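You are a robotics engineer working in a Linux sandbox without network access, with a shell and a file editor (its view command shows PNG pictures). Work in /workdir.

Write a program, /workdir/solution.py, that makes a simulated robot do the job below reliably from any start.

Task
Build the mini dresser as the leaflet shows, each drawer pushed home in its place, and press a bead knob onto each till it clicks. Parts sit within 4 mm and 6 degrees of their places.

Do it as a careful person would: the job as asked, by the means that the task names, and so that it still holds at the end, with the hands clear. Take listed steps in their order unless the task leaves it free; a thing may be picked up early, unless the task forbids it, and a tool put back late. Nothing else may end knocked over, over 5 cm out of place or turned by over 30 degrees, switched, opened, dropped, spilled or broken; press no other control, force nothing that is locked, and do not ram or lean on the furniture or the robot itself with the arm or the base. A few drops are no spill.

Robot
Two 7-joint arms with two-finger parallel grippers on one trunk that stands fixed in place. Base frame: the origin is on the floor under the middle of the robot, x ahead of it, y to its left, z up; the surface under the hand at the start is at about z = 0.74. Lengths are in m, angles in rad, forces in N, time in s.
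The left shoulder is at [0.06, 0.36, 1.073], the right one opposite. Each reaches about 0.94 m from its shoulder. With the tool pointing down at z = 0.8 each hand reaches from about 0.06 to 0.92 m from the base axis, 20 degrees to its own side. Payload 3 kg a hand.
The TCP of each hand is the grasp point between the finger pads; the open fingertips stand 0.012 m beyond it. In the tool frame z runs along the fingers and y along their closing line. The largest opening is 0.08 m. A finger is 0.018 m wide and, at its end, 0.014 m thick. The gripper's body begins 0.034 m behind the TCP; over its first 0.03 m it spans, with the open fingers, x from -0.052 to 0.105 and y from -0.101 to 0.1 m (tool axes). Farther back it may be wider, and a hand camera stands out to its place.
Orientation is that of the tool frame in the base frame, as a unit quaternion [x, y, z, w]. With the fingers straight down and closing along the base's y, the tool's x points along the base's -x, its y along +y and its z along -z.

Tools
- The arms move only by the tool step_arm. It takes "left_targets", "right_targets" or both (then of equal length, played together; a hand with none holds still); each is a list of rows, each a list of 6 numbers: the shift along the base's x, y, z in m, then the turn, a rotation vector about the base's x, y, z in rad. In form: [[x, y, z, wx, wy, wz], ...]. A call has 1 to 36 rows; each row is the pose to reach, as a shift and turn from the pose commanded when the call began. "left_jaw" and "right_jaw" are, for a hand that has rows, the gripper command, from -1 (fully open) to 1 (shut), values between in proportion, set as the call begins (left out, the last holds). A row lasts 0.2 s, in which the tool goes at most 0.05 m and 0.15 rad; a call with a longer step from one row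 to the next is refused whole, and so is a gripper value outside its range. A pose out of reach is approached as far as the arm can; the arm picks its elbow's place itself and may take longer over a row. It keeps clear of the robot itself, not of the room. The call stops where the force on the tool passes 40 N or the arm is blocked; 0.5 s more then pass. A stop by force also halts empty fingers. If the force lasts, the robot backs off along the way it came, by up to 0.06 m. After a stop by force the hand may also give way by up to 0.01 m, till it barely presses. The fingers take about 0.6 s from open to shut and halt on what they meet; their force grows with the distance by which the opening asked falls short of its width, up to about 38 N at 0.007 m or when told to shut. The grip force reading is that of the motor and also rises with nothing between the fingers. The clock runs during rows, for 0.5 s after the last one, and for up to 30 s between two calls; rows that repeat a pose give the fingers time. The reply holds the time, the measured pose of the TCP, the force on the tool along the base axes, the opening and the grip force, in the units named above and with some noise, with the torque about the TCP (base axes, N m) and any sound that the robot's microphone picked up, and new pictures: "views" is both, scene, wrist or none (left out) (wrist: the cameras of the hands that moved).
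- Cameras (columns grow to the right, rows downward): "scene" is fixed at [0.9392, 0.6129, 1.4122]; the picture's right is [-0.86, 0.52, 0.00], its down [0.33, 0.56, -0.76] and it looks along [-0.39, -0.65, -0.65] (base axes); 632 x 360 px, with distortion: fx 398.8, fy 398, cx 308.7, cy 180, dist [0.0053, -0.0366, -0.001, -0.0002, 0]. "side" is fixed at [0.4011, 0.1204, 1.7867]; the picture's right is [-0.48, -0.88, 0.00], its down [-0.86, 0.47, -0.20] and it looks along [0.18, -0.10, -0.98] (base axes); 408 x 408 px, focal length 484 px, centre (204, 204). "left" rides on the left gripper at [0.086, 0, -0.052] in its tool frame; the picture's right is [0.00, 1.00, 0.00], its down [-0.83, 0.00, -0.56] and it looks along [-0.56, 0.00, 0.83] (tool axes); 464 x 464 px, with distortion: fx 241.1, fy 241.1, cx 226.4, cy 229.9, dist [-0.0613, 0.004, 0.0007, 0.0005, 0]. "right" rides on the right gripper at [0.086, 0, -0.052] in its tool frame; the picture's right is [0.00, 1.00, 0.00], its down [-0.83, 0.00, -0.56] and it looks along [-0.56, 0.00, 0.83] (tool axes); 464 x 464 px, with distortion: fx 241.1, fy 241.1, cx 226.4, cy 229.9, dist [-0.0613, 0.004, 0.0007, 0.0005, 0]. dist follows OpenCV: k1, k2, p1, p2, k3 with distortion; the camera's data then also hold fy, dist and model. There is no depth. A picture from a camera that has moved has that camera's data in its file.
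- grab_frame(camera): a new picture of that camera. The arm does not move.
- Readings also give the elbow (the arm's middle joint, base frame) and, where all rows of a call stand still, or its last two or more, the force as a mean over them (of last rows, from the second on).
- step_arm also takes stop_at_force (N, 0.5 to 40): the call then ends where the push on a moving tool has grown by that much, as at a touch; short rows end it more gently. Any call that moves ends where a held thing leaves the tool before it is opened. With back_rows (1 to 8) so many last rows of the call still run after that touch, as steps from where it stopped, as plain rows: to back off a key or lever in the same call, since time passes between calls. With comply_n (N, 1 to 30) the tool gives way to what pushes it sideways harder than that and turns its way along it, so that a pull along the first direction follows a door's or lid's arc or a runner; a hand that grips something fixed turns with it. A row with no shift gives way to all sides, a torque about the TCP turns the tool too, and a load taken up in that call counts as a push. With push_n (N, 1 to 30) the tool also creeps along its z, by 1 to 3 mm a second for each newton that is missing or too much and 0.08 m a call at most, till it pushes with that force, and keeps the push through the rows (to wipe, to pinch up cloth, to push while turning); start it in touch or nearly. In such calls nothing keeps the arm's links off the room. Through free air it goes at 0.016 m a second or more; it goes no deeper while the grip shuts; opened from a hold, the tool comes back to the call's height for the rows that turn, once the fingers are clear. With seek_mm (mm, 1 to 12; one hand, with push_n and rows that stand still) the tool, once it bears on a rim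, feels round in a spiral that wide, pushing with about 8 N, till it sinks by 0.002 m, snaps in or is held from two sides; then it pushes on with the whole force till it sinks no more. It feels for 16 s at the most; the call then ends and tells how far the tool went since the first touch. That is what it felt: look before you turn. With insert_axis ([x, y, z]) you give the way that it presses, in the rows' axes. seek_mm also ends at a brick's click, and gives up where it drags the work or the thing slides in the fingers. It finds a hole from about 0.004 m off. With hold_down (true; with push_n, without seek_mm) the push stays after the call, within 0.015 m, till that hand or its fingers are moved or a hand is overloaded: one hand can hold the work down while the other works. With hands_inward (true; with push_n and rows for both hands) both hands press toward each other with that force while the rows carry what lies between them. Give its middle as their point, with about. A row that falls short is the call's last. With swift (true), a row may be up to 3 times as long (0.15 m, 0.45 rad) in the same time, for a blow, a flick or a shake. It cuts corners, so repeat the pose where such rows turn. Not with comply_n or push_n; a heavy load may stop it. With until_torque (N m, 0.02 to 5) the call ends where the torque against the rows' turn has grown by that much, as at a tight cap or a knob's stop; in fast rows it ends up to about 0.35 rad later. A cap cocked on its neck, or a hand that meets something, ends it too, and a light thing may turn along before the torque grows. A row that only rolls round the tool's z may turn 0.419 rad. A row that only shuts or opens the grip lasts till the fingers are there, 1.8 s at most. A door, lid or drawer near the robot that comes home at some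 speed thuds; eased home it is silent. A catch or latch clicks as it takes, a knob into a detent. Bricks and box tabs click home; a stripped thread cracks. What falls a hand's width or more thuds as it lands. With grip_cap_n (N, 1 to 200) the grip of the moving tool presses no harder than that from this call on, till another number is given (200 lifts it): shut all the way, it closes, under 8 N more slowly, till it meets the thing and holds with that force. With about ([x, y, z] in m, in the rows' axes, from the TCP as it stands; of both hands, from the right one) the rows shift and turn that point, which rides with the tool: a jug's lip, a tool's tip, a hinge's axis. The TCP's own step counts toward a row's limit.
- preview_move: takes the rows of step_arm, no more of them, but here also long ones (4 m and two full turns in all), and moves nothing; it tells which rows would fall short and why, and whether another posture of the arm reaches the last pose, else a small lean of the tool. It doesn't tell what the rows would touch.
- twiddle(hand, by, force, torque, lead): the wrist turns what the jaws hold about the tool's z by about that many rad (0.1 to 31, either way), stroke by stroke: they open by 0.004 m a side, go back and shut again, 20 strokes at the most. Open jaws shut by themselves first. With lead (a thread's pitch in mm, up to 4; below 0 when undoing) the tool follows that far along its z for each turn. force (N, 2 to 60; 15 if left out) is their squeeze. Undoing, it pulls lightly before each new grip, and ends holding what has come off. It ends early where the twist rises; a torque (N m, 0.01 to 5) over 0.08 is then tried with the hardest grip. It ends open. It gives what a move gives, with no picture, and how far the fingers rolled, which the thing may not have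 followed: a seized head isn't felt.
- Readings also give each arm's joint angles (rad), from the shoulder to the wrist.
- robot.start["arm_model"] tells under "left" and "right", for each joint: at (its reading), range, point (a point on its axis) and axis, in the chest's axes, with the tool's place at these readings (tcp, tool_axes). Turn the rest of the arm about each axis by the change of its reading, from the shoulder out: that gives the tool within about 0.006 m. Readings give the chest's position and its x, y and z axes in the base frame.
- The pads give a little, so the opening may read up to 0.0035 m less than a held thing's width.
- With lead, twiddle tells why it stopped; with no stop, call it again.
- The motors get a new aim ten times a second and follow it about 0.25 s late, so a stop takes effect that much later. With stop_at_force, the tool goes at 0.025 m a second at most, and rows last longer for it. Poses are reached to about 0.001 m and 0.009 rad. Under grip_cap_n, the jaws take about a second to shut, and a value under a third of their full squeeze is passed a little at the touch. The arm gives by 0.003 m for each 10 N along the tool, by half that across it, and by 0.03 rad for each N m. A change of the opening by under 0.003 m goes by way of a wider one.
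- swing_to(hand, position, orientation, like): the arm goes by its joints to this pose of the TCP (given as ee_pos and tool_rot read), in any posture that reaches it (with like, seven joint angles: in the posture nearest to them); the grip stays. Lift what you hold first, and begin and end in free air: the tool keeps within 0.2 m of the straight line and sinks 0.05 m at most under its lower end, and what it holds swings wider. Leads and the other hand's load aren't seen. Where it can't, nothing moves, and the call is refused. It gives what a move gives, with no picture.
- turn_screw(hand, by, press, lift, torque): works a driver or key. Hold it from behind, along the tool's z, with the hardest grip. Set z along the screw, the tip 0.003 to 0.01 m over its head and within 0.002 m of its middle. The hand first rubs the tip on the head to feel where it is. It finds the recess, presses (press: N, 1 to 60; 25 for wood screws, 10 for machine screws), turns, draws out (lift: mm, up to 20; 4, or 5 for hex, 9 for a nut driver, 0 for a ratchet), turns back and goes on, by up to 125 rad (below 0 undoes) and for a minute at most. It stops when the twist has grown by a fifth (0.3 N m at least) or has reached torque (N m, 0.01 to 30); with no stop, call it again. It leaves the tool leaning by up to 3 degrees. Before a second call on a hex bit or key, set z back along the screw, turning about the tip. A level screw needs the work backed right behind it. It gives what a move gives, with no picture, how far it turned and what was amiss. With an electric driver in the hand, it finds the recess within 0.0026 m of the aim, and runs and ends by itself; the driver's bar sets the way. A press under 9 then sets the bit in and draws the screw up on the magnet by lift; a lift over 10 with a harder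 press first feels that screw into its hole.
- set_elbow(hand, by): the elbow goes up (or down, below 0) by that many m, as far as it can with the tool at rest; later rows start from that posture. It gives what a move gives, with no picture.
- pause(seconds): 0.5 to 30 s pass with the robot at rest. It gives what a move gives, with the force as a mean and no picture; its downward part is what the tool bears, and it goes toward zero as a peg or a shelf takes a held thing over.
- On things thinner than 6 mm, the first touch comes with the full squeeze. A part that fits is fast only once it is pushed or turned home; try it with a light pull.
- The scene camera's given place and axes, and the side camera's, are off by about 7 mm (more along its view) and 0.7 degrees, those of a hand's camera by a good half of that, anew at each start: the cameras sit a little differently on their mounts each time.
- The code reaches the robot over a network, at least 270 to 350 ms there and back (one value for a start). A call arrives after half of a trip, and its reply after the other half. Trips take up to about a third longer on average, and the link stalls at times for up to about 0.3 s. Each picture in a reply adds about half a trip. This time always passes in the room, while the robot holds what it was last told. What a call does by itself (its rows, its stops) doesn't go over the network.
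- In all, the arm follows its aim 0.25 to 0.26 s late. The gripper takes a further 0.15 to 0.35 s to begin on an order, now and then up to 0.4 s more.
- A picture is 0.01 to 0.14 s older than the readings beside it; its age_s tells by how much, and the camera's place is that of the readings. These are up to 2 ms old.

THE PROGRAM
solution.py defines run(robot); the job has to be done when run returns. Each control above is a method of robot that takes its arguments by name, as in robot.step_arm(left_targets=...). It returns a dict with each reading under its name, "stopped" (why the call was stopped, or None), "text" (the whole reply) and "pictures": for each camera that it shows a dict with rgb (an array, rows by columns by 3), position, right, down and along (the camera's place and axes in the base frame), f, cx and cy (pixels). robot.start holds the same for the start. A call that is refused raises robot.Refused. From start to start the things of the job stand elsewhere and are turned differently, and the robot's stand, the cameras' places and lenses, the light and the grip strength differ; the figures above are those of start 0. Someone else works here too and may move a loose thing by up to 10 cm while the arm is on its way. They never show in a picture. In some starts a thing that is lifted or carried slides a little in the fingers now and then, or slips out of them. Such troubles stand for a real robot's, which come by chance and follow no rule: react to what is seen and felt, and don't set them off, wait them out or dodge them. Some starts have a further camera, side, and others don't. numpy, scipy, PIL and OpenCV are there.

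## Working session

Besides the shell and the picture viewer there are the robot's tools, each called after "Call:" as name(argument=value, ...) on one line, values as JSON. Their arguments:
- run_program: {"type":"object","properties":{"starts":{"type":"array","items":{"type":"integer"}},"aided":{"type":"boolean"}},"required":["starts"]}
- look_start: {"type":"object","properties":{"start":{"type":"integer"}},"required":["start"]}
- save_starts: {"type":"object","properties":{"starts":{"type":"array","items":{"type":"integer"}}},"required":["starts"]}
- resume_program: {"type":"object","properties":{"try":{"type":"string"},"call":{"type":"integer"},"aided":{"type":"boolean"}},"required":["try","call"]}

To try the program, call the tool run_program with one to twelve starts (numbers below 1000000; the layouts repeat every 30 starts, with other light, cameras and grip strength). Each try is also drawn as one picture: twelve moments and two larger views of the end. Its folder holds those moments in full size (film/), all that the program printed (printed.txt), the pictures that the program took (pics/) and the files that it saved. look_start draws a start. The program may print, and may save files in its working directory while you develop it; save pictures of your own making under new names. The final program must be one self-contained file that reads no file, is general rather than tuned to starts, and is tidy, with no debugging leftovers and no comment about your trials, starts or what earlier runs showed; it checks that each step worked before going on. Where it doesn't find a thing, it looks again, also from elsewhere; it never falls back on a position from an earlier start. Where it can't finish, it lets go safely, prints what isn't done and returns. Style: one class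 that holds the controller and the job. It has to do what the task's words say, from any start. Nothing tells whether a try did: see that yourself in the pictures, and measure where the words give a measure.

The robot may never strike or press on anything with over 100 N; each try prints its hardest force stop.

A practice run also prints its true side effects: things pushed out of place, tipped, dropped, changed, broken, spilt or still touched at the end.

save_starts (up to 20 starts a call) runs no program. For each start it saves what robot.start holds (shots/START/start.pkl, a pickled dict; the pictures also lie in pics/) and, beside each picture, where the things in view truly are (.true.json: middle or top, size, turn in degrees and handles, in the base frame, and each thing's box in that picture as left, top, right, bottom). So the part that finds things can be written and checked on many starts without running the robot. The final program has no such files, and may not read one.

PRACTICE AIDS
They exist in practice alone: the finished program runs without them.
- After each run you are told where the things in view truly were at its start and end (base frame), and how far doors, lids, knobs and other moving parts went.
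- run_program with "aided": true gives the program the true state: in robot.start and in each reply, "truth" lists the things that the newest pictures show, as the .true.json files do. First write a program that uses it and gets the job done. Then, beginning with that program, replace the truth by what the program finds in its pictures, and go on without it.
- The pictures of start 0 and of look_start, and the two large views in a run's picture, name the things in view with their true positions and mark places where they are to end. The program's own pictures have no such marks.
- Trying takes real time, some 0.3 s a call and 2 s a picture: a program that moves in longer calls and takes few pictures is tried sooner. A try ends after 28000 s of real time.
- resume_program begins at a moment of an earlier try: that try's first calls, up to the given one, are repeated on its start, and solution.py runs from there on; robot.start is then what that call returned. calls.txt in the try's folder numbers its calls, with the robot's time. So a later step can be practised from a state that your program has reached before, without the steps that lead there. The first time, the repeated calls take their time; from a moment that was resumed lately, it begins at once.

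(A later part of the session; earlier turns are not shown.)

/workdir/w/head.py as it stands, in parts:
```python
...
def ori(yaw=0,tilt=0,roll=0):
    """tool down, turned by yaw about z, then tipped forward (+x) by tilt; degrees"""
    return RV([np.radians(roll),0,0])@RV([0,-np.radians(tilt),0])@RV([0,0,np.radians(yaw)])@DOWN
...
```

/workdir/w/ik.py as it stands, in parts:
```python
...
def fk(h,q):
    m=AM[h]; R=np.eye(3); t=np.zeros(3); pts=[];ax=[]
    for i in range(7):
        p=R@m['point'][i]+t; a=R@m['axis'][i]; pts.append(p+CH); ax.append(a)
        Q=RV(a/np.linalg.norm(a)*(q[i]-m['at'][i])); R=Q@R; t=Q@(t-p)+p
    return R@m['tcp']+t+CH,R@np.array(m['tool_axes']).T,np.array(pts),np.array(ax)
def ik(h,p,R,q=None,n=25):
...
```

```bash
cd /workdir; cut -c1-330 runs/006_start0/printed.txt | head -90
```

```text
r [ 0.5008 -0.2499  0.9998] err [ 0.8  0.1 -0.2] [-0.17 -0.19 -0.08] F [-0.3, -0.4, -0.7] T [0.0, -0.02, 0.0] w 0.0799 t 2.2 [ 0.18 -0.18  0.07  2.48  0.01  0.85 -0.55] 
r [ 0.614  -0.0469  0.9548] err [-0.8  0.6  1.6] [ 0.24  0.16 -0.14] F [0.3, 0.6, 0.2] T [-0.03, -0.01, 0.02] w 0.0799 t 5.0 [ 0.35  0.34  0.18  1.98 -0.22  0.69 -0.1 ] 
l [0.6207 0.215  0.9999] err [ 0.7  0.  -0.1] [0.32 0.13 0.18] F [-0.1, 0.5, -0.3] T [-0.01, 0.0, 0.0] w 0.0802 t 7.2 [ 0.14  0.17  0.12  2.04 -0.03  0.93  1.06] 
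l [0.6203 0.2154 0.9299] err [ 0.3  0.4 -0.1] [-0.03 -0.31  0.14] F [-0.7, 0.2, -0.4] T [-0.03, 0.02, 0.01] w 0.0261 t 9.5 [0.08 0.26 0.12 2.14 0.48 0.72 1.4 ] 
l [0.6192 0.2158 0.8788] err [-0.8  0.8 -0.2] [-0.28  0.02 -0.33] F [0.9, 0.3, 0.3] T [-0.01, 0.0, -0.01] w 0.0261 t 11.0 [0.07 0.36 0.13 2.14 0.52 0.64 1.33] 
l [0.62   0.2147 0.8789] err [-0.  -0.3 -0.1] [ 0.13 -0.31  0.14] F [-0.3, 0.0, 0.4] T [0.01, 0.01, -0.03] w 0.0261 t 12.2 [0.08 0.36 0.13 2.15 0.52 0.63 1.35] 
l [0.6201 0.2145 0.8789] err [ 0.1 -0.5 -0.1] [-0.03  0.17  0.05] F [-0.1, 0.4, 0.8] T [-0.01, -0.03, 0.01] w 0.0261 t 13.5 [0.08 0.36 0.13 2.14 0.52 0.64 1.35] 
l [0.6201 0.2145 0.8788] err [ 0.1 -0.5 -0.2] [-0.03  0.17  0.05] F [-0.4, 1.3, 0.8] T [-0.04, 0.0, 0.0] w 0.0261 t 14.7 [0.08 0.36 0.13 2.14 0.52 0.64 1.35] 
l [0.6191 0.2166 0.8432] err [-0.9  1.6 -0.8] [-0.03  0.01  0.08] F [-0.1, 0.1, 0.4] T [-0.01, 0.0, -0.04] w 0.0261 t 16.0 [0.07 0.44 0.14 2.14 0.55 0.57 1.3 ] 
l [0.6203 0.2147 0.8444] err [ 0.3 -0.3  0.4] [0.12 0.   0.  ] F [0.3, 0.4, -0.8] T [0.02, 0.01, 0.03] w 0.0261 t 17.2 [0.07 0.44 0.14 2.13 0.54 0.57 1.31] 
l [0.6203 0.2146 0.8445] err [ 0.3 -0.4  0.5] [-0.04  0.    0.  ] F [-0.1, 0.3, 0.5] T [0.06, 0.01, -0.01] w 0.0261 t 18.5 [0.07 0.44 0.14 2.13 0.54 0.57 1.31] 
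l [0.6196 0.2152 0.8447] err [-0.4  0.2  0.7] [-0.04  0.    0.  ] F [-0.1, 0.0, 0.2] T [0.0, -0.03, 0.01] w 0.0261 t 19.8 [0.07 0.44 0.14 2.14 0.55 0.57 1.31] 
l [0.6196 0.2151 0.8445] err [ 0.  -0.1 -0.2] [0. 0. 0.] F [-0.7, -0.5, 0.0] T [0.02, 0.0, -0.03] w 0.0045 t 22.1 [0.07 0.44 0.14 2.14 0.55 0.57 1.31] 
l [0.6203 0.2143 0.8653] err [ 0.7 -0.8  0.8] [0.17 0.01 0.08] F [0.6, -1.2, -1.0] T [0.05, 0.01, -0.01] w 0.0045 t 23.6 [0.08 0.39 0.13 2.14 0.53 0.61 1.33] 
l [0.6197 0.2147 0.983 ] err [-0.3 -0.3 -1. ] [ 0.21 -0.12 -0.23] F [0.8, 0.3, -0.5] T [-0.01, 0.01, 0.0] w 0.0045 t 25.0 [0.09 0.17 0.1  2.11 0.44 0.84 1.45] 
l [0.7271 0.0263 0.9841] err [0.6 1.3 0.1] [-0.2  0.   0. ] F [0.0, 0.2, -0.2] T [0.01, 0.03, 0.0] w 0.0045 t 27.6 [0.3  0.63 0.13 1.43 0.3  0.96 1.81] 
l [0.7268 0.0234 0.8658] err [ 0.3 -1.6 -0.2] [-0.2  -0.16  0.03] F [-1.1, 0.5, -0.9] T [0.0, 0.01, 0.0] w 0.0045 t 29.7 [0.1  0.84 0.4  1.48 0.05 0.74 1.89] 
l [0.7263 0.0252 0.8656] err [-0.2  0.2 -0.4] [0.05 0.41 0.01] F [0.0, 0.5, -0.6] T [-0.02, 0.01, -0.03] w 0.0045 t 31.0 [0.1  0.84 0.4  1.47 0.05 0.75 1.9 ] 
l [0.7267 0.025  0.8668] err [0.2 0.  0.8] [-0.2  0.   0. ] F [-0.2, -0.1, 0.0] T [-0.01, 0.02, 0.04] w 0.0045 t 32.3 [0.1  0.83 0.4  1.48 0.05 0.74 1.89] 
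l [0.7266 0.0249 0.8663] err [ 0.1 -0.1  0.3] [ 0.29 -0.33 -0.02] F [0.1, -0.5, 0.5] T [0.04, 0.05, 0.0] w 0.0045 t 33.6 [0.11 0.83 0.39 1.48 0.05 0.74 1.9 ] 
l [0.7262 0.0253 0.8485] err [-0.4  0.4  7.2] [-0.25  0.07 -0.09] F [-0.4, 0.7, 1.9] T [-0.02, 0.02, -0.01] w 0.0045 t 37.5 [ 0.06  0.88  0.45  1.48 -0.02  0.71  1.92] stopped in row 12 (left hand): the force on the tool changed by as much as was asked; the commanded pose now lies on the row's line, as far along as the tool got
l [0.7262 0.0253 0.8485] err [0. 0. 0.] [0.01 0.01 0.08] F [-0.2, 0.0, 0.0] T [0.05, 0.03, 0.0] w 0.0045 t 39.1 [ 0.06  0.88  0.45  1.48 -0.02  0.71  1.92] 
l [0.7266 0.0256 0.8486] err [ 0.4  0.3 10.1] [ 0.08  0.08 -0.01] F [0.2, 1.1, 1.0] T [-0.02, 0.04, 0.0] w 0.0045 t 42.5 [ 0.05  0.88  0.47  1.48 -0.04  0.71  1.94] stopped in row 11 (left hand): the force on the tool changed by as much as was asked; the commanded pose now lies on the row's line, as far along as the tool got
l [0.7257 0.0261 0.8487] err [-0.9  0.5  0.1] [-0.09 -0.09 -0.07] F [-0.2, -0.6, 0.5] T [-0.06, -0.05, 0.02] w 0.0045 t 44.1 [ 0.04  0.88  0.47  1.48 -0.04  0.71  1.93] 
l [0.7257 0.0259 0.8477] err [ 0.  -0.2 -1. ] [0. 0. 0.] F [0.0, -0.9, 1.5] T [-0.02, -0.01, 0.0] w 0.0254 t 46.2 [ 0.05  0.88  0.47  1.48 -0.04  0.71  1.93] 
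l [0.7252 0.0267 0.9182] err [-0.5  0.8  0.5] [0.51 0.03 0.16] F [0.4, -0.2, -0.4] T [-0.04, 0.0, 0.01] w 0.0254 t 48.1 [0.08 0.75 0.43 1.49 0.04 0.81 1.92] 
l [0.6859 0.0947 0.9994] err [ 0.9 -0.3 -0.6] [-0.22  0.53  0.03] F [-0.3, -0.4, -0.4] T [-0.06, 0.0, 0.03] w 0.0254 t 50.4 [ 0.03  0.51  0.45  1.6  -0.23  1.1   1.32] 
l [0.6999 0.1366 0.93  ] err [-0.1 -1.4  0. ] [-0.41 -0.17 -0.31] F [0.0, -0.1, -0.2] T [-0.02, 0.02, 0.01] w 0.0254 t 52.7 [-0.08  0.48  0.44  1.94 -0.63  0.5   0.8 ] 
l [0.6994 0.139  0.8786] err [-0.6  1.  -0.4] [ 0.36  0.08 -0.05] F [-1.1, 0.0, -0.3] T [0.02, 0.03, 0.01] w 0.0254 t 54.1 [-0.02  0.57  0.36  1.92 -0.72  0.43  0.87] 
l [0.6999 0.1377 0.8795] err [-0.1 -0.3  0.5] [ 0.11 -0.28  0.02] F [-0.9, -0.7, 0.3] T [-0.02, 0.02, 0.01] w 0.0254 t 55.4 [-0.02  0.57  0.35  1.92 -0.72  0.42  0.88] 
l [0.7005 0.1372 0.8786] err [ 0.5 -0.8 -0.4] [-0.34 -0.04 -0.06] F [0.9, -0.3, 1.3] T [0.01, -0.01, -0.01] w 0.0254 t 56.7 [-0.02  0.57  0.36  1.92 -0.72  0.42  0.87] 
l [0.6998 0.1377 0.8787] err [-0.2 -0.3 -0.3] [0.34 0.08 0.06] F [0.5, 0.0, 0.4] T [-0.04, -0.02, -0.04] w 0.0254 t 58.0 [-0.02  0.57  0.36  1.92 -0.72  0.43  0.88] 
l [0.7004 0.1383 0.8448] err [0.4 0.3 0.8] [-0.34 -0.04 -0.06] F [0.4, 0.0, -0.4] T [0.03, -0.02, -0.02] w 0.0254 t 59.3 [ 0.02  0.64  0.3   1.9  -0.76  0.37  0.92] 
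l [0.6996 0.1384 0.844 ] err [-0.4  0.4  0. ] [0.34 0.08 0.06] F [0.9, 0.4, -0.2] T [0.0, 0.01, -0.01] w 0.0254 t 60.7 [ 0.03  0.64  0.3   1.9  -0.77  0.38  0.92] 
l [0.7004 0.1383 0.8439] err [ 0.4  0.3 -0.1] [-0.34 -0.15 -0.06] F [-0.1, 0.1, -0.3] T [-0.04, 0.02, -0.01] w 0.0254 t 62.0 [ 0.02  0.64  0.3   1.9  -0.77  0.37  0.92] 
l [0.7    0.1372 0.8442] err [-0.  -0.8  0.2] [0.34 0.08 0.06] F [0.4, -0.4, 0.2] T [-0.01, 0.01, 0.01] w 0.0254 t 63.3 [ 0.03  0.64  0.3   1.9  -0.77  0.38  0.92] 
l [0.6999 0.1367 0.8441] err [-0.1 -0.5 -0.1] [-0.23  0.   -0.04] F [0.7, -2.0, -0.4] T [-0.14, -0.02, -0.01] w 0.0043 t 65.5 [ 0.02  0.64  0.3   1.9  -0.77  0.38  0.92] 
l [0.7    0.1376 0.8649] err [0.1 0.9 0.8] [0.23 0.11 0.04] F [-0.3, -1.4, -0.4] T [0.0, 0.01, -0.02] w 0.0043 t 67.2 [-0.02  0.6   0.35  1.91 -0.76  0.42  0.91] 
l [0.6991 0.1377 0.9814] err [-0.9 -0.3 -2.6] [-0.25  0.19  0.07] F [0.7, -0.5, -0.9] T [0.01, 0.05, 0.0] w 0.0043 t 68.6 [-0.12  0.4   0.5   1.92 -0.53  0.59  0.72] 
l [0.6877 0.0451 0.9814] err [ 17.7 110.6  -2.6] [-0.53  0.55  0.37] F [2.6, 3.8, -1.7] T [-0.29, 0.27, 0.13] w 0.0043 t 70.7 [ 0.05  0.48  0.48  1.79 -0.58  0.68  0.87] left hand out of reach, approached as far as the arm can: row 3 (row 3: the arm would meet the other arm; short by 0.007 m and 0.0 rad)
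l [0.6877 0.0451 0.9815] err [ 17.7 110.6 115.5] [-0.53  0.55  0.37] F [3.5, 3.0, -0.9] T [-0.32, 0.19, 0.06] w 0.0043 t 71.7 [ 0.05  0.48  0.48  1.79 -0.58  0.68  0.87] left hand out of reach, approached as far as the arm can: row 1 (row 1: the arm would meet the other arm; short by 0.032 m and 0.0 rad)
l [0.6877 0.0451 0.9815] err [ 17.7 110.6 115.5] [-0.53  0.55  0.37] F [2.4, 3.1, -0.6] T [-0.33, 0.23, 0.05] w 0.0043 t 72.8 [ 0.05  0.48  0.48  1.79 -0.58  0.68  0.87] left hand out of reach, approached as far as the arm can: row 1 (row 1: the arm would meet the other arm; short by 0.031 m and 0.0 rad)
l [0.6877 0.0451 0.9815] err [ 17.7 110.6 115.5] [-0.53  0.55  0.37] F [2.9, 3.6, -1.5] T [-0.31, 0.24, 0.01] w 0.0043 t 73.8 [ 0.05  0.48  0.48  1.79 -0.58  0.68  0.87] left hand out of reach, approached as far as the arm can: row 1 (row 1: the arm would meet the other arm; short by 0.033 m and 0.0 rad)
l [0.6877 0.0451 0.9815] err [ 17.7 110.6 115.5] [-0.53  0.55  0.37] F [2.4, 3.9, -0.3] T [-0.35, 0.21, 0.03] w 0.0043 t 74.9 [ 0.05  0.48  0.48  1.79 -0.58  0.68  0.87] left hand out of reach, approached as far as the arm can: row 1 (row 1: the arm would meet the other arm; short by 0.033 m and 0.0 rad)
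l [0.6875 0.0447 0.9795] err [-0.2 -0.4 23. ] [ 0.11 -0.13  0.02] F [1.7, 0.9, -0.1] T [-0.18, 0.09, 0.05] w 0.0043 t 77.3 [ 0.06  0.48  0.48  1.79 -0.59  0.68  0.88] stopped in row 5 (left hand): the force on the tool changed by as much as was asked (hand on the other arm); the commanded pose now lies on the row's line, as far 
l [0.6873 0.0443 0.9793] err [-0.2 -0.4 -0.2] [-0.11  0.02 -0.02] F [1.2, 2.4, 0.3] T [-0.23, 0.19, 0.02] w 0.0043 t 78.9 [ 0.06  0.48  0.48  1.79 -0.58  0.68  0.88] 
l [0.6885 0.0433 0.971 ] err [ 1.2 -1.   1.7] [-0.21 -0.13 -0.15] F [3.2, 0.6, 3.0] T [-0.22, 0.29, 0.18] w 0.0043 t 82.0 [ 0.06  0.49  0.47  1.8  -0.6   0.66  0.89] 
l [0.6885 0.0432 0.971 ] err [ 0.  -0.1  0. ] [0. 0. 0.] F [2.3, 0.7, 2.7] T [-0.25, 0.32, 0.12] w 0.0043 t 83.7 [ 0.06  0.49  0.47  1.8  -0.6   0.66  0.89] 
l [0.6885 0.0429 0.9712] err [ 0.  -0.3  0.2] [-0.29  0.47  0.3 ] F [0.8, -1.1, 0.8] T [0.02, 0.01, 0.04] w 0.0254 t 86.6 [ 0.06  0.5   0.47  1.79 -0.58  0.67  0.88] 
l [0.687  0.0428 1.0395] err [-1.5 -0.1 -1.7] [ 0.87 -0.81 -0.31] F [-0.7, -0.5, -1.1] T [0.01, 0.0, -0.02] w 0.0254 t 88.5 [ 0.04  0.4   0.51  1.76 -0.51  0.78  0.81] 
l [0.7001 0.1847 0.9299] err [ 0.1 -0.3 -0.1] [-0.25 -0.04  0.07] F [-0.8, -0.8, 1.1] T [0.03, 0.0, 0.03] w 0.0254 t 90.4 [-0.12  0.44  0.39  2.   -0.56  0.44  0.69] 
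l [0.6983 0.1869 0.8797] err [-1.7  1.9  0.7] [ 0.13 -0.15 -0.09] F [-0.8, 0.3, 1.0] T [-0.01, 0.01, -0.01] w 0.0254 t 91.9 [-0.08  0.53  0.34  2.   -0.68  0.37  0.79] 
l [0.7009 0.1856 0.8786] err [ 0.9  0.6 -0.4] [ 0.25 -0.04 -0.07] F [0.3, 0.1, 0.2] T [-0.02, -0.01, -0.01] w 0.0254 t 93.2 [-0.08  0.54  0.33  1.98 -0.68  0.37  0.79] 
l [0.7002 0.1841 0.8786] err [ 0.2 -0.9 -0.4] [-0.34  0.08 -0.06] F [0.0, 0.2, -1.3] T [0.01, -0.01, -0.01] w 0.0254 t 94.5 [-0.09  0.54  0.34  1.99 -0.67  0.37  0.78] 
l [0.701  0.1851 0.8797] err [1.  0.1 0.7] [ 0.36  0.3  -0.05] F [0.0, 0.1, -0.1] T [-0.04, -0.02, -0.01] w 0.0254 t 95.8 [-0.08  0.53  0.34  1.98 -0.68  0.39  0.78] 
l [0.7012 0.1855 0.845 ] err [1.2 0.5 1. ] [ 0.25 -0.15 -0.07] F [-0.1, 0.5, -0.1] T [0.0, -0.03, 0.02] w 0.0254 t 97.0 [-0.03  0.6   0.27  1.96 -0.74  0.32  0.84] 
l [0.7006 0.1845 0.8437] err [ 0.6 -0.5 -0.3] [-0.34  0.08 -0.06] F [-0.4, 0.0, -0.1] T [0.02, 0.03, -0.03] w 0.0254 t 98.3 [-0.04  0.61  0.28  1.96 -0.73  0.32  0.83] 
l [0.6989 0.1851 0.8437] err [-1.1  0.1 -0.3] [ 0.05 -0.15  0.36] F [-0.2, -0.4, 0.1] T [0.02, 0.02, -0.01] w 0.0254 t 99.6 [-0.02  0.6   0.26  1.97 -0.74  0.32  0.86] 
l [0.6997 0.1845 0.8439] err [-0.3 -0.5 -0.1] [ 0.13 -0.04 -0.09] F [-0.6, -0.6, -0.2] T [0.02, -0.01, -0.01] w 0.0254 t 100.9 [-0.03  0.6   0.27  1.97 -0.74  0.32  0.84] 
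l [0.6997 0.1845 0.8438] err [ 0.   0.  -0.1] [ 0.11 -0.    0.02] F [0.5, 0.6, -0.3] T [-0.03, -0.02, 0.01] w 0.0043 t 103.2 [-0.03  0.6   0.27  1.97 -0.74  0.32  0.84] 
l [0.6996 0.1846 0.8618] err [-0.1  0.1 -2. ] [-0.11  0.   -0.02] F [-0.1, 0.4, -0.4] T [0.03, -0.02, 0.03] w 0.0043 t 104.7 [-0.05  0.56  0.3   1.98 -0.7   0.34  0.81] 
l [0.6991 0.1855 0.9856] err [-0.9  0.5  1.6] [-0.32  0.08 -0.17] F [0.2, 0.4, 0.3] T [-0.04, -0.01, 0.01] w 0.0043 t 106.3 [-0.18  0.34  0.47  2.   -0.45  0.54  0.59] 
l [0.6792 0.0449 0.984 ] err [ 9.2 49.9  0. ] [-0.92  0.89  1.23] F [8.4, 5.1, 2.7] T [-0.55, 0.65, 0.47] w 0.0043 t 108.6 [ 0.02  0.46  0.52  1.82 -0.59  0.69  0.9 ] left hand out of reach, approached as far as the arm can: row 4 (row 4: the arm would meet the other arm; short by 0.01 m and 0.0 rad)
l [0.6793 0.0402 0.9742] err [  9.3  45.2 108.2] [-2.31  1.47  1.22] F [10.9, 7.1, 8.8] T [-1.29, 1.19, 0.52] w 0.0043 t 109.6 [ 0.02  0.48  0.52  1.82 -0.58  0.66  0.9 ] left hand out of reach, approached as far as the arm can: row 1 (row 1: the arm would meet the other arm; short by 0.017 m and 0.0 rad)
l [0.6793 0.0402 0.9743] err [  9.3  45.2 108.3] [-2.31  1.47  1.22] F [10.8, 6.9, 7.6] T [-1.27, 1.14, 0.46] w 0.0043 t 110.7 [ 0.02  0.48  0.52  1.82 -0.58  0.66  0.9 ] left hand out of reach, approached as far as the arm can: row 1 (row 1: the arm would meet the other arm; short by 0.039 m and 0.017 rad)
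l [0.6793 0.0402 0.9743] err [  9.3  45.2 108.3] [-2.31  1.47  1.22] F [11.5, 7.4, 8.0] T [-1.27, 1.11, 0.46] w 0.0043 t 111.8 [ 0.02  0.48  0.52  1.82 -0.58  0.66  0.9 ] left hand out of reach, approached as far as the arm can: row 1 (row 1: the arm would meet the other arm; short by 0.04 m and 0.017 rad)
l [0.6793 0.0402 0.9743] err [  9.3  45.2 108.3] [-2.31  1.47  1.22] F [9.7, 6.8, 7.5] T [-1.24, 1.14, 0.46] w 0.0043 t 112.9 [ 0.02  0.48  0.52  1.82 -0.58  0.66  0.9 ] left hand out of reach, approached as far as the arm can: row 1 (row 1: the arm would meet the other arm; short by 0.039 m and 0.017 rad)
l [0.6799 0.0398 0.9722] err [ 0.6 -0.4 22.9] [ 0.25 -0.11 -0.07] F [0.8, 0.7, -0.8] T [0.0, 0.05, 0.03] w 0.0043 t 115.5 [-0.16  0.56  0.74  1.8  -0.76  0.73  1.  ] stopped in row 3 (left hand): the force on the tool changed by as much as was asked (hand on the other arm); the commanded pose now lies on the row's line, as far a
l [0.6799 0.0398 0.9724] err [0.  0.  0.2] [-0.11  0.11 -0.02] F [0.4, 0.2, 0.1] T [-0.02, 0.0, 0.0] w 0.0043 t 117.2 [-0.16  0.56  0.74  1.8  -0.76  0.73  1.  ] 
l [0.6801 0.0394 0.9635] err [ 0.2 -0.4  1.1] [-0.53  0.45  0.37] F [2.7, 0.6, 2.8] T [-0.22, 0.34, 0.19] w 0.0043 t 120.2 [-0.16  0.57  0.73  1.8  -0.76  0.72  1.01] 
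l [0.6801 0.0394 0.9635] err [0. 0. 0.] [0. 0. 0.] F [2.6, 1.6, 3.1] T [-0.28, 0.32, 0.15] w 0.0043 t 121.8 [-0.16  0.57  0.74  1.8  -0.76  0.72  1.01] 
l [0.6803 0.0395 0.9638] err [0.2 0.1 0.3] [0.07 0.36 0.24] F [1.0, 0.5, 0.7] T [-0.06, 0.11, 0.06] w 0.0257 t 124.4 [-0.16  0.57  0.73  1.79 -0.75  0.73  1.01] 
l [0.678  0.04   1.0349] err [-2.3  0.5  1.1] [ 0.19 -0.7  -0.42] F [0.5, -0.3, -0.5] T [0.01, 0.02, 0.01] w 0.0257 t 126.2 [-0.2   0.47  0.8   1.77 -0.64  0.82  0.92] 
l [0.7015 0.2327 0.9287] err [ 1.5  0.7 -1.3] [ 0.15 -0.15 -0.21] F [-0.1, -0.8, 0.4] T [0.05, 0.04, 0.01] w 0.0257 t 128.4 [-0.48  0.49  0.69  2.02 -0.78  0.49  0.74] 
l [0.6994 0.2326 0.8785] err [-0.6  0.6 -0.5] [ 0.25 -0.04 -0.07] F [0.4, 0.6, -0.1] T [0.0, 0.02, 0.01] w 0.0257 t 129.8 [-0.39  0.57  0.58  2.01 -0.89  0.42  0.84] 
l [0.7006 0.2316 0.8791] err [ 0.6 -0.4  0.1] [-0.23  0.19 -0.04] F [0.7, -1.3, 0.2] T [-0.01, -0.02, -0.01] w 0.0257 t 131.1 [-0.4   0.58  0.58  2.   -0.88  0.42  0.83] 
l [0.6996 0.2315 0.879 ] err [-0.4 -0.5  0. ] [ 0.23 -0.15  0.04] F [-0.1, 0.5, 0.3] T [0.01, 0.01, 0.0] w 0.0257 t 132.4 [-0.39  0.57  0.57  2.01 -0.89  0.42  0.84] 
l [0.7002 0.2312 0.8791] err [ 0.2 -0.8  0.1] [-0.23  0.19 -0.04] F [0.2, 0.1, 0.4] T [0.01, 0.0, 0.02] w 0.0257 t 133.7 [-0.39  0.57  0.58  2.01 -0.88  0.42  0.83] 
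l [0.6992 0.2312 0.844 ] err [-0.8 -0.8  0. ] [ 0.25 -0.15 -0.07] F [-0.3, 0.3, -0.3] T [-0.03, 0.0, -0.02] w 0.0257 t 135.0 [-0.32  0.63  0.5   1.99 -0.96  0.37  0.91] 
l [0.7012 0.2316 0.8432] err [ 1.2 -0.4 -0.8] [-0.19  0.19  0.43] F [-0.4, -0.2, -0.3] T [0.03, -0.01, -0.01] w 0.0257 t 136.3 [-0.33  0.64  0.5   1.98 -0.95  0.37  0.9 ] 
l [0.7002 0.2321 0.8442] err [0.2 0.1 0.2] [ 0.13 -0.04 -0.09] F [0.5, 0.5, -0.5] T [0.02, 0.0, 0.01] w 0.0257 t 137.5 [-0.33  0.64  0.5   1.98 -0.96  0.37  0.91] 
l [0.7001 0.2331 0.8444] err [-0.1  1.   0.2] [ 0.36 -0.11 -0.05] F [-0.2, 1.7, 0.2] T [0.18, -0.02, -0.01] w 0.0044 t 139.6 [-0.32  0.63  0.49  1.98 -0.96  0.37  0.91] 
l [0.6996 0.2328 0.8635] err [-0.5 -0.3 -0.9] [-0.58 -0.13  0.01] F [0.6, 0.5, 0.3] T [-0.02, 0.01, -0.04] w 0.0044 t 141.1 [-0.36  0.6   0.53  2.   -0.92  0.38  0.87] 
l [0.7007 0.233  0.9838] err [ 0.7  1.  -0.2] [ 0.25 -0.04 -0.07] F [-0.2, -0.1, 0.0] T [-0.01, 0.01, 0.0] w 0.0044 t 142.8 [-0.54  0.39  0.77  2.02 -0.62  0.57  0.63] 
l [0.6744 0.0582 0.9857] err [4.4 2.7 1.7] [-0.82  0.77  0.67] F [3.4, 3.0, 1.4] T [-0.24, 0.29, 0.02] w 0.0044 t 145.2 [-0.2   0.49  0.74  1.85 -0.73  0.72  0.96] 
l [0.673  0.0581 0.8734] err [3.  2.6 7.4] [-2.02  3.09  2.2 ] F [-1.8, -0.1, -7.8] T [0.66, -0.43, -0.13] w 0.0044 t 146.9 [-0.11  0.68  0.62  1.84 -0.89  0.6   1.11] stops so far: 1, the hardest at 40 N | stopped in row 4 (left hand): the force on the tool passed its limit at 40 N (the readings are from after the stop); the co
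l [0.6739 0.0585 0.8726] err [3.9 3.  6.6] [-3.01  2.73  1.91] F [9.5, 4.3, 3.7] T [-0.81, 1.3, 0.7] w 0.0044 t 148.2 [-0.12  0.68  0.62  1.85 -0.9   0.57  1.11] stops so far: 1, the hardest at 40 N
l [0.6674 0.0535 0.8634] err [-2.6 -2.  -2.6] [ 2.01 -2.37 -1.51] F [0.5, -0.1, -1.6] T [-0.01, 0.01, 0.0] w 0.0044 t 149.7 [-0.03  0.66  0.54  1.87 -1.05  0.55  1.21] stops so far: 1, the hardest at 40 N
l [0.6696 0.0559 0.8664] err [-0.4  0.4  0.4] [-0.21 -0.04 -0.15] F [-0.1, 1.1, 1.0] T [0.01, 0.03, 0.05] w 0.0044 t 150.9 [-0.07  0.67  0.57  1.86 -0.98  0.56  1.16] stops so far: 1, the hardest at 40 N
l [0.6703 0.0556 0.8612] err [ 0.7 -0.3 19.8] [-0.02  0.    0.11] F [0.2, -0.5, -1.6] T [0.03, -0.01, 0.04] w 0.0044 t 153.6 [-0.06  0.68  0.56  1.86 -0.99  0.55  1.17] stops so far: 1, the hardest at 40 N | stopped in row 6 (left hand): the force on the tool changed by as much as was asked; the commanded pose now lies on the ro
```

View /workdir/runs/006_start0/film.png

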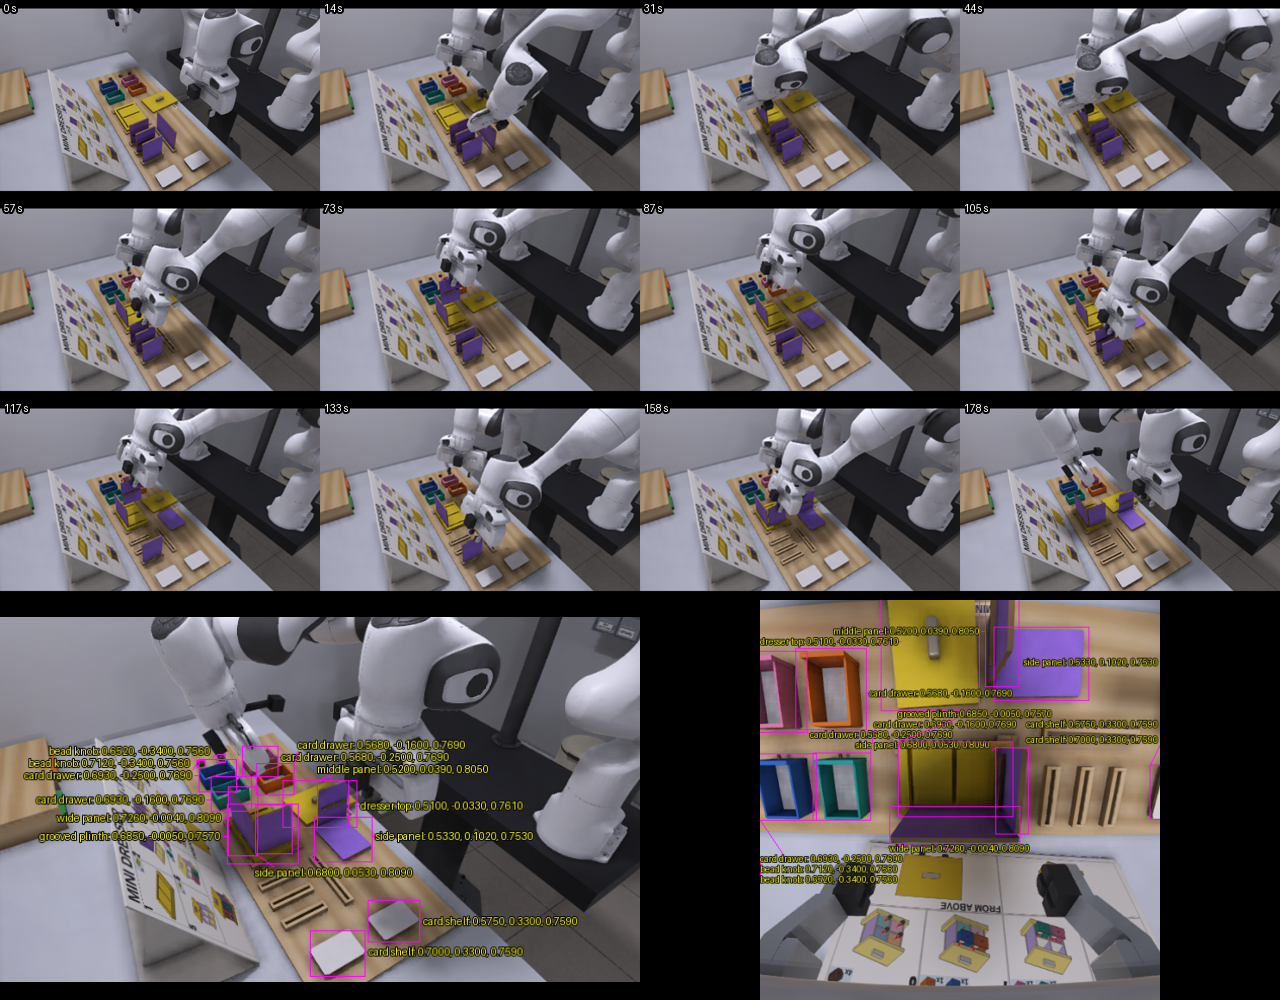

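```bash
cd /workdir/w; cat > k1.py <<'EOF'
from ik import *
print(AM['left']['range'],AM['right']['range'])
print({k:np.round(v,3).tolist() for k,v in AM['left'].items()})
Os=[(.535,-.055),(.535,.095),(.635,-.055),(.635,.095),(.735,-.055),(.735,.095)]
for name,h,off,yaw in[('shelf near','left',(-.147,.335,.764),0),('shelf far','left',(-.022,.335,.764),0),('pink','right',(-.147,-.245,.78),180),('orange','right',(-.147,-.155,.78),180),('blue','right',(-.022,-.245,.78),180),('teal','right',(-.022,-.155,.78),180),('bead0','right',(-.153,-.335,.765),180)]:
    out=[]
    for O in Os:
        p=np.array(off)+[*O,0]
        q,_,_,_=ik(h,p+[0,0,.1],ori(yaw/2)); q,_,_,_=ik(h,p,ori(yaw*.999),q)
        best=None
        for t in range(0,50,2):
            q,e,pts,mg=ik(h,p,ori(yaw*.999,t),q,n=3)
            if e>1e-3 or mg.min()<0.12: break
            best=(t,round(pts[3][1],2))
        out.append(best)
    print(name,out)
EOF
python k1.py; grep -h -o '"name": "mini dresser board", "centre": \[[^]]*\]' ../shots/*/pics/000_scene.true.json | sed 's/.*\[//' | sort | tr '\n' ' '
```

```text
[[-2.86234, 2.86234], [-1.72788, 1.72788], [-2.86234, 2.86234], [0.10472, 3.03687], [-2.86234, 2.86234], [-0.57596, 3.12414], [-3.64774, 2.07694]] [[-2.86234, 2.86234], [-1.72788, 1.72788], [-2.86234, 2.86234], [0.10472, 3.03687], [-2.86234, 2.86234], [-0.57596, 3.12414], [-3.64774, 2.07694]]
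0.465, 0.095, 0.75] 0.515, -0.005, 0.75] 0.515, -0.055, 0.75] 0.515, 0.095, 0.75] 0.515, 0.095, 0.75] 0.565, 0.095, 0.75] 0.615, -0.005, 0.75] 0.615, 0.045, 0.75] 0.615, 0.045, 0.75] 0.665, -0.055, 0.75] 0.665, 0.045, 0.75] 0.665, 0.045, 0.75] 0.665, 0.045, 0.75] 0.665, 0.095, 0.75] 0.665, 0.095, 0.75] Traceback (most recent call last):
  File "/workdir/w/k1.py", line 3, in <module>
    print({k:np.round(v,3).tolist() for k,v in AM['left'].items()})
             ~~~~~~~~^^^^^
    return _wrapfunc(a, 'round', decimals=decimals, out=out)
    return _wrapit(obj, method, *args, **kwds)
    result = getattr(arr, method)(*args, **kwds)
numpy._core._exceptions._UFuncOutputCastingError: Cannot cast ufunc 'multiply' output from dtype('float64') to dtype('bool') with casting rule 'same_kind'
```

```bash
cd /workdir/w; sed -i 's/^print({k:np.round.*/print(AM["left"])/' k1.py; python k1.py
```

```text
[[-2.86234, 2.86234], [-1.72788, 1.72788], [-2.86234, 2.86234], [0.10472, 3.03687], [-2.86234, 2.86234], [-0.57596, 3.12414], [-3.64774, 2.07694]] [[-2.86234, 2.86234], [-1.72788, 1.72788], [-2.86234, 2.86234], [0.10472, 3.03687], [-2.86234, 2.86234], [-0.57596, 3.12414], [-3.64774, 2.07694]]
{'at': [0.06388, -0.03107, 0.09913, 2.3274, 0.00401, 0.84491, 0.16074], 'range': [[-2.86234, 2.86234], [-1.72788, 1.72788], [-2.86234, 2.86234], [0.10472, 3.03687], [-2.86234, 2.86234], [-0.57596, 3.12414], [-3.64774, 2.07694]], 'point': [[0.06, 0.36, 0.0], [0.06, 0.36, 0.0], [0.0502, 0.3606, 0.3158], [0.1316, 0.3472, 0.3184], [0.4691, 0.2923, 0.1252], [0.4691, 0.2923, 0.1252], [0.556, 0.2783, 0.0182]], 'axis': [[0.0, 0.0, -1.0], [0.0639, 0.998, 0.0], [0.031, -0.002, -0.9995], [0.1623, 0.9867, 0.0031], [-0.7384, 0.1194, 0.6637], [0.1597, 0.9872, 0.0], [0.0, 0.0, 1.0]], 'slides': [False, False, False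, False, False, False, False], 'tcp': [0.556, 0.2783, -0.0818], 'tool_axes': [[-1.0, -0.0004, 0.0], [-0.0004, 1.0, 0.0], [0.0, 0.0, -1.0]]}
shelf near [(8, np.float64(0.3)), (6, np.float64(0.41)), (22, np.float64(0.3)), (22, np.float64(0.42)), (28, np.float64(0.3)), (28, np.float64(0.42))]
shelf far [(24, np.float64(0.3)), (22, np.float64(0.42)), (30, np.float64(0.3)), (30, np.float64(0.42)), (38, np.float64(0.29)), (38, np.float64(0.42))]
pink [(4, np.float64(-0.34)), (24, np.float64(-0.18)), (22, np.float64(-0.3)), (30, np.float64(-0.17)), (30, np.float64(-0.3)), (36, np.float64(-0.17))]
orange [(16, np.float64(-0.23)), (48, np.float64(-0.21)), (26, np.float64(-0.23)), (48, np.float64(-0.22)), (32, np.float64(-0.22)), (48, np.float64(-0.23))]
blue [(24, np.float64(-0.3)), (32, np.float64(-0.17)), (32, np.float64(-0.3)), (38, np.float64(-0.17)), (40, np.float64(-0.3)), (46, np.float64(-0.16))]
teal [(28, np.float64(-0.23)), (48, np.float64(-0.23)), (34, np.float64(-0.22)), (48, np.float64(-0.24)), (42, np.float64(-0.22)), (48, np.float64(-0.24))]
bead0 [(6, np.float64(-0.37)), (10, np.float64(-0.25)), (20, np.float64(-0.37)), (22, np.float64(-0.25)), (28, np.float64(-0.37)), (30, np.float64(-0.25))]
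```

```bash
cd /workdir/w; cat > k2.py <<'EOF'
from ik import *
def solve(h,p,R,q3,seed):
    m=AM[h]; lo,hi=np.array(m['range']).T; q=np.array(seed,float); q[2]=q3; idx=[0,1,3,4,5,6]
    for it in range(40):
        x,X,pts,ax=fk(h,q); J=np.r_[np.cross(ax,x-pts).T,ax.T*.3][:,idx]
        e=np.r_[p-x,Rot.from_matrix(R@X.T).as_rotvec()*.3]
        if np.linalg.norm(e)<1e-4: return q,pts,np.minimum(q-lo,hi-q)
        d=J.T@np.linalg.solve(J@J.T+1e-4*np.eye(6),e); d*=min(1,.4/abs(d).max()); q[idx]+=d; q=np.clip(q,lo,hi)
if __name__=='__main__':
  for O in[(.535,-.055),(.535,.095),(.735,-.055),(.735,.095)]:
    for name,off in[('stage',(-.19,-.03,.765)),('insL',(-.06,.03,.79)),('insRU',(-.06,-.03,.84))]:
        p=np.array(off)+[*O,0]; print(O,name)
        for q3 in(-.6,-.2,.2,.6):
            r=solve('left',p,ori(-179.9,40),q3,[.6-q3,.3,0,2.4,-2.,.6,-1])
            if r: print('     ',r[0].round(2),'mg %.2f'%r[2].min(),'elbow',r[1][3].round(2),'wrist',r[1][4].round(2))
EOF
python k2.py
```

```text
(0.535, -0.055) stage
      [ 1.67  0.65 -0.6   2.25 -1.34  0.31 -0.63] mg 0.79 elbow [0.08 0.11 1.28] wrist [ 0.27 -0.03  0.97]
      [ 1.28  0.56 -0.2   2.23 -1.52  0.52 -0.59] mg 0.80 elbow [0.14 0.14 1.3 ] wrist [ 0.27 -0.04  0.97]
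      [ 0.89  0.55  0.2   2.23 -1.64  0.69 -0.59] mg 0.80 elbow [0.19 0.17 1.3 ] wrist [ 0.27 -0.04  0.97]
      [ 0.5   0.65  0.6   2.24 -1.76  0.9  -0.62] mg 0.79 elbow [0.25 0.2  1.28] wrist [ 0.27 -0.03  0.97]
(0.535, -0.055) insL
      [ 1.34  0.63 -0.6   2.16 -1.63  0.2  -0.64] mg 0.77 elbow [0.16 0.14 1.29] wrist [0.4  0.03 0.99]
      [ 0.97  0.54 -0.2   2.17 -1.73  0.39 -0.68] mg 0.87 elbow [0.2  0.18 1.3 ] wrist [0.39 0.03 0.99]
      [ 0.59  0.54  0.2   2.18 -1.81  0.56 -0.73] mg 0.85 elbow [0.24 0.22 1.3 ] wrist [0.39 0.03 0.99]
      [ 0.2   0.62  0.6   2.2  -1.89  0.75 -0.79] mg 0.84 elbow [0.29 0.27 1.29] wrist [0.39 0.04 0.99]
(0.535, -0.055) insRU
      [ 1.42  0.57 -0.6   2.13 -1.19  0.27 -1.05] mg 0.84 elbow [0.14 0.14 1.3 ] wrist [ 0.38 -0.01  1.03]
      [ 1.05  0.49 -0.2   2.11 -1.4   0.44 -0.97] mg 0.93 elbow [0.18 0.18 1.31] wrist [ 0.38 -0.01  1.03]
      [ 0.68  0.49  0.2   2.1  -1.54  0.59 -0.94] mg 0.94 elbow [0.22 0.21 1.31] wrist [ 0.38 -0.01  1.03]
      [ 0.31  0.57  0.6   2.1  -1.66  0.76 -0.95] mg 0.93 elbow [0.26 0.25 1.3 ] wrist [ 0.38 -0.01  1.03]
(0.535, 0.095) stage
      [ 1.53  0.46 -0.6   2.54 -2.03  0.37 -0.11] mg 0.50 elbow [0.11 0.16 1.33] wrist [0.28 0.08 0.98]
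      [ 1.11  0.38 -0.2   2.57 -2.02  0.53 -0.23] mg 0.47 elbow [0.16 0.2  1.34] wrist [0.28 0.09 0.98]
      [ 0.68  0.37  0.2   2.59 -2.03  0.65 -0.32] mg 0.45 elbow [0.2  0.23 1.34] wrist [0.28 0.09 0.98]
      [ 0.26  0.44  0.6   2.61 -2.05  0.8  -0.4 ] mg 0.43 elbow [0.24 0.27 1.33] wrist [0.27 0.1  0.98]
(0.535, 0.095) insL
      [ 1.17  0.48 -0.6   2.36 -2.41  0.25 -0.06] mg 0.45 elbow [0.18 0.19 1.32] wrist [0.41 0.13 1.01]
      [ 0.74  0.39 -0.2   2.41 -2.29  0.38 -0.32] mg 0.57 elbow [0.22 0.24 1.33] wrist [0.41 0.15 1.  ]
      [ 0.32  0.38  0.2   2.44 -2.25  0.49 -0.47] mg 0.60 elbow [0.24 0.28 1.34] wrist [0.4  0.17 1.  ]
      [-0.1   0.45  0.6   2.47 -2.24  0.62 -0.62] mg 0.57 elbow [0.26 0.33 1.33] wrist [0.4  0.18 0.99]
(0.535, 0.095) insRU
      [ 1.21  0.36 -0.6   2.37 -1.92  0.24 -0.57] mg 0.66 elbow [0.16 0.21 1.35] wrist [0.4  0.11 1.05]
      [ 0.82  0.3  -0.2   2.39 -1.92  0.36 -0.66] mg 0.64 elbow [0.19 0.25 1.35] wrist [0.4  0.12 1.04]
      [ 0.42  0.29  0.2   2.41 -1.93  0.46 -0.72] mg 0.63 elbow [0.21 0.28 1.35] wrist [0.39 0.12 1.04]
      [ 0.03  0.34  0.6   2.42 -1.94  0.57 -0.78] mg 0.61 elbow [0.23 0.31 1.35] wrist [0.39 0.13 1.04]
(0.735, -0.055) stage
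      [ 1.29  0.87 -0.6   1.89 -1.15  0.12 -1.05] mg 0.70 elbow [0.18 0.1  1.22] wrist [ 0.45 -0.01  0.95]
      [ 0.94  0.77 -0.2   1.85 -1.49  0.36 -0.92] mg 0.93 elbow [0.24 0.15 1.24] wrist [ 0.45 -0.01  0.96]
      [ 0.59  0.77  0.2   1.85 -1.68  0.56 -0.92] mg 0.96 elbow [0.28 0.19 1.24] wrist [ 0.45 -0.01  0.96]
      [ 0.24  0.87  0.6   1.87 -1.85  0.79 -0.98] mg 0.86 elbow [0.33 0.25 1.22] wrist [ 0.45 -0.01  0.96]
(0.735, -0.055) insL
      [ 1.05  0.95 -0.6   1.75 -0.7   0.01 -1.63] mg 0.58 elbow [0.25 0.13 1.2 ] wrist [0.54 0.06 0.94]
      [ 0.7   0.85 -0.2   1.66 -1.35  0.24 -1.25] mg 0.81 elbow [0.29 0.19 1.22] wrist [0.56 0.06 0.97]
      [ 0.38  0.85  0.2   1.65 -1.61  0.44 -1.22] mg 0.88 elbow [0.32 0.24 1.22] wrist [0.57 0.06 0.97]
      [ 0.07  0.95  0.6   1.66 -1.82  0.66 -1.26] mg 0.78 elbow [0.35 0.29 1.2 ] wrist [0.56 0.06 0.97]
(0.735, -0.055) insRU
      [ 1.15  0.92 -0.6   1.68 -0.33  0.15 -1.95] mg 0.73 elbow [0.22 0.11 1.21] wrist [ 0.52 -0.    0.98]
      [ 0.79  0.82 -0.2   1.6  -1.04  0.32 -1.51] mg 0.90 elbow [0.27 0.17 1.23] wrist [0.55 0.   1.  ]
      [ 0.48  0.82  0.2   1.57 -1.37  0.51 -1.4 ] mg 0.91 elbow [0.31 0.21 1.23] wrist [0.55 0.   1.01]
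      [ 0.18  0.92  0.6   1.57 -1.63  0.72 -1.38] mg 0.81 elbow [0.34 0.26 1.21] wrist [0.55 0.   1.01]
(0.735, 0.095) stage
      [ 1.14  0.74 -0.6   2.03 -2.23  0.1  -0.16] mg 0.64 elbow [0.21 0.14 1.26] wrist [0.48 0.08 0.98]
      [ 0.74  0.61 -0.2   2.11 -2.1   0.31 -0.49] mg 0.76 elbow [0.25 0.21 1.29] wrist [0.47 0.11 0.97]
      [ 0.35  0.6   0.2   2.15 -2.1   0.48 -0.66] mg 0.77 elbow [0.29 0.26 1.29] wrist [0.47 0.12 0.97]
      [-0.05  0.7   0.6   2.18 -2.13  0.68 -0.81] mg 0.73 elbow [0.32 0.33 1.27] wrist [0.46 0.13 0.96]
(0.735, 0.095) insL
      [ 0.49  0.73 -0.2   1.82 -2.01  0.12 -0.79] mg 0.70 elbow [0.31 0.25 1.25] wrist [0.59 0.19 0.99]
      [ 0.13  0.72  0.2   1.87 -2.01  0.31 -0.99] mg 0.86 elbow [0.32 0.31 1.26] wrist [0.58 0.2  0.98]
      [-0.23  0.82  0.6   1.91 -2.06  0.52 -1.15] mg 0.80 elbow [0.34 0.38 1.24] wrist [0.57 0.21 0.97]
(0.735, 0.095) insRU
      [ 0.91  0.73 -0.6   1.89 -1.27 -0.04 -1.29] mg 0.54 elbow [0.26 0.18 1.26] wrist [0.56 0.15 1.01]
      [ 0.57  0.65 -0.2   1.86 -1.56  0.16 -1.18] mg 0.74 elbow [0.28 0.24 1.28] wrist [0.57 0.15 1.02]
      [ 0.23  0.65  0.2   1.87 -1.7   0.34 -1.21] mg 0.92 elbow [0.3  0.29 1.28] wrist [0.57 0.15 1.02]
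      [-0.11  0.74  0.6   1.88 -1.83  0.54 -1.27] mg 0.99 elbow [0.33 0.34 1.26] wrist [0.56 0.15 1.02]
```

```bash
cd /workdir; python - <<'EOF'
import cv2,numpy as np
a=cv2.imread('runs/004_start0/pics/113_right.png'); b=cv2.imread('runs/004_start0/pics/116_right.png')
c=cv2.resize(a[110:310,126:326],None,fx=4,fy=4,interpolation=cv2.INTER_CUBIC)
c=np.clip((c/255.)**0.6*255,0,255).astype(np.uint8)
cv2.imwrite('w/a.png',np.hstack([c,cv2.resize(b,(800,800),interpolation=cv2.INTER_CUBIC)]))
EOF
```

```text
(no output)
```

View /workdir/w/a.png

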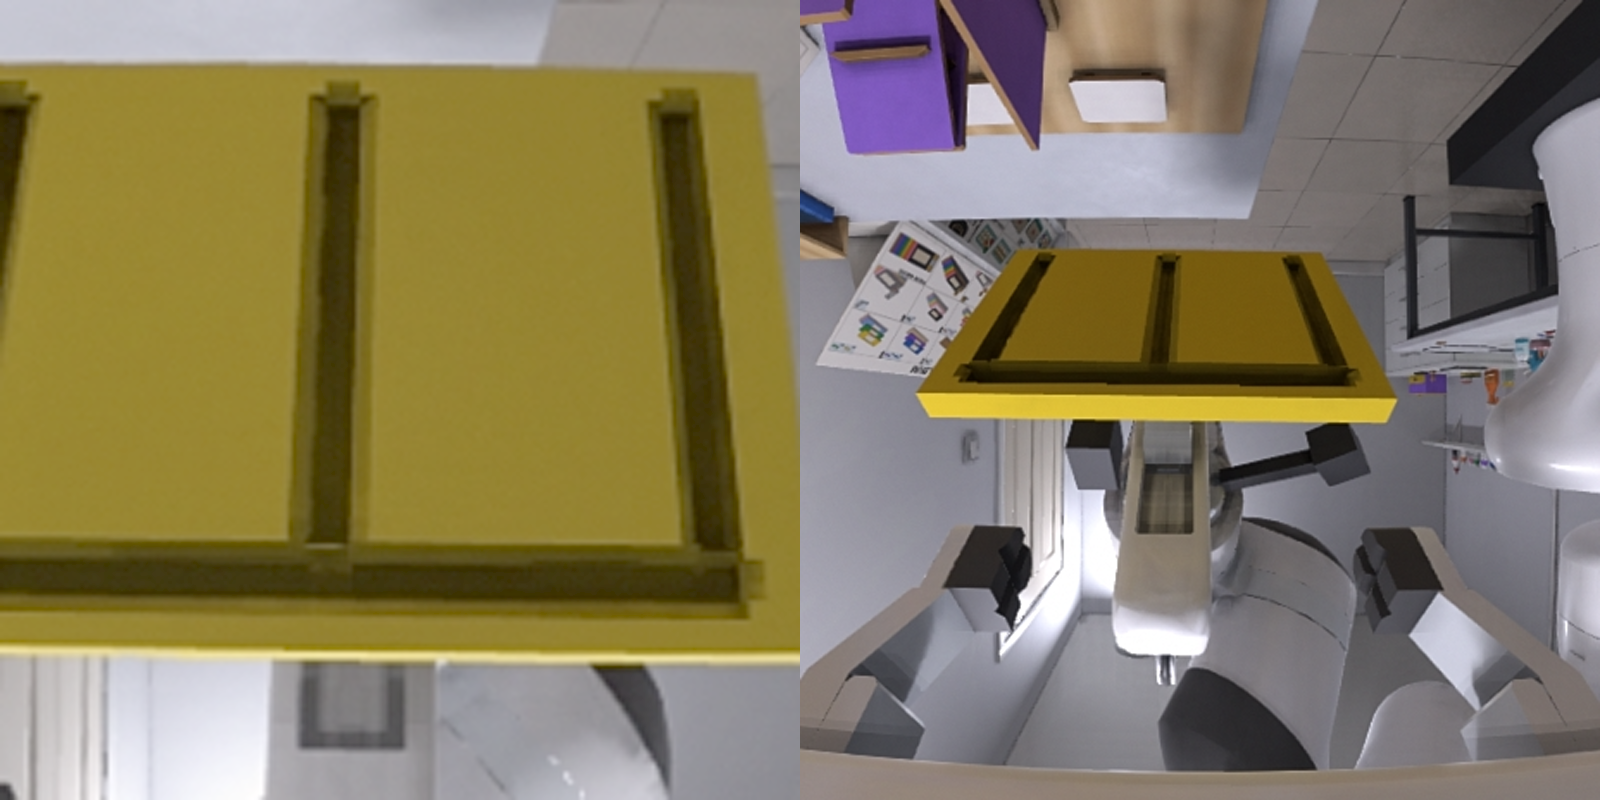

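```bash
cd /workdir; ls runs/004_start0/pics | tail -8; python - <<'EOF'
import cv2,numpy as np,glob
fs=sorted(glob.glob('runs/004_start0/pics/*_right.png'))[-2:]
a=cv2.imread(fs[0]); b=cv2.imread(fs[1])
c=cv2.resize(a[110:310,126:326],None,fx=4,fy=4,interpolation=cv2.INTER_CUBIC)
c=np.clip((c/255.)**0.6*255,0,255).astype(np.uint8)
cv2.imwrite('w/a.png',np.hstack([c,cv2.resize(b,(800,800),interpolation=cv2.INTER_CUBIC)]))
EOF
```

```text
116_right.json
116_right.png
118_right.json
118_right.png
129_right.json
129_right.png
132_right.json
132_right.png
```

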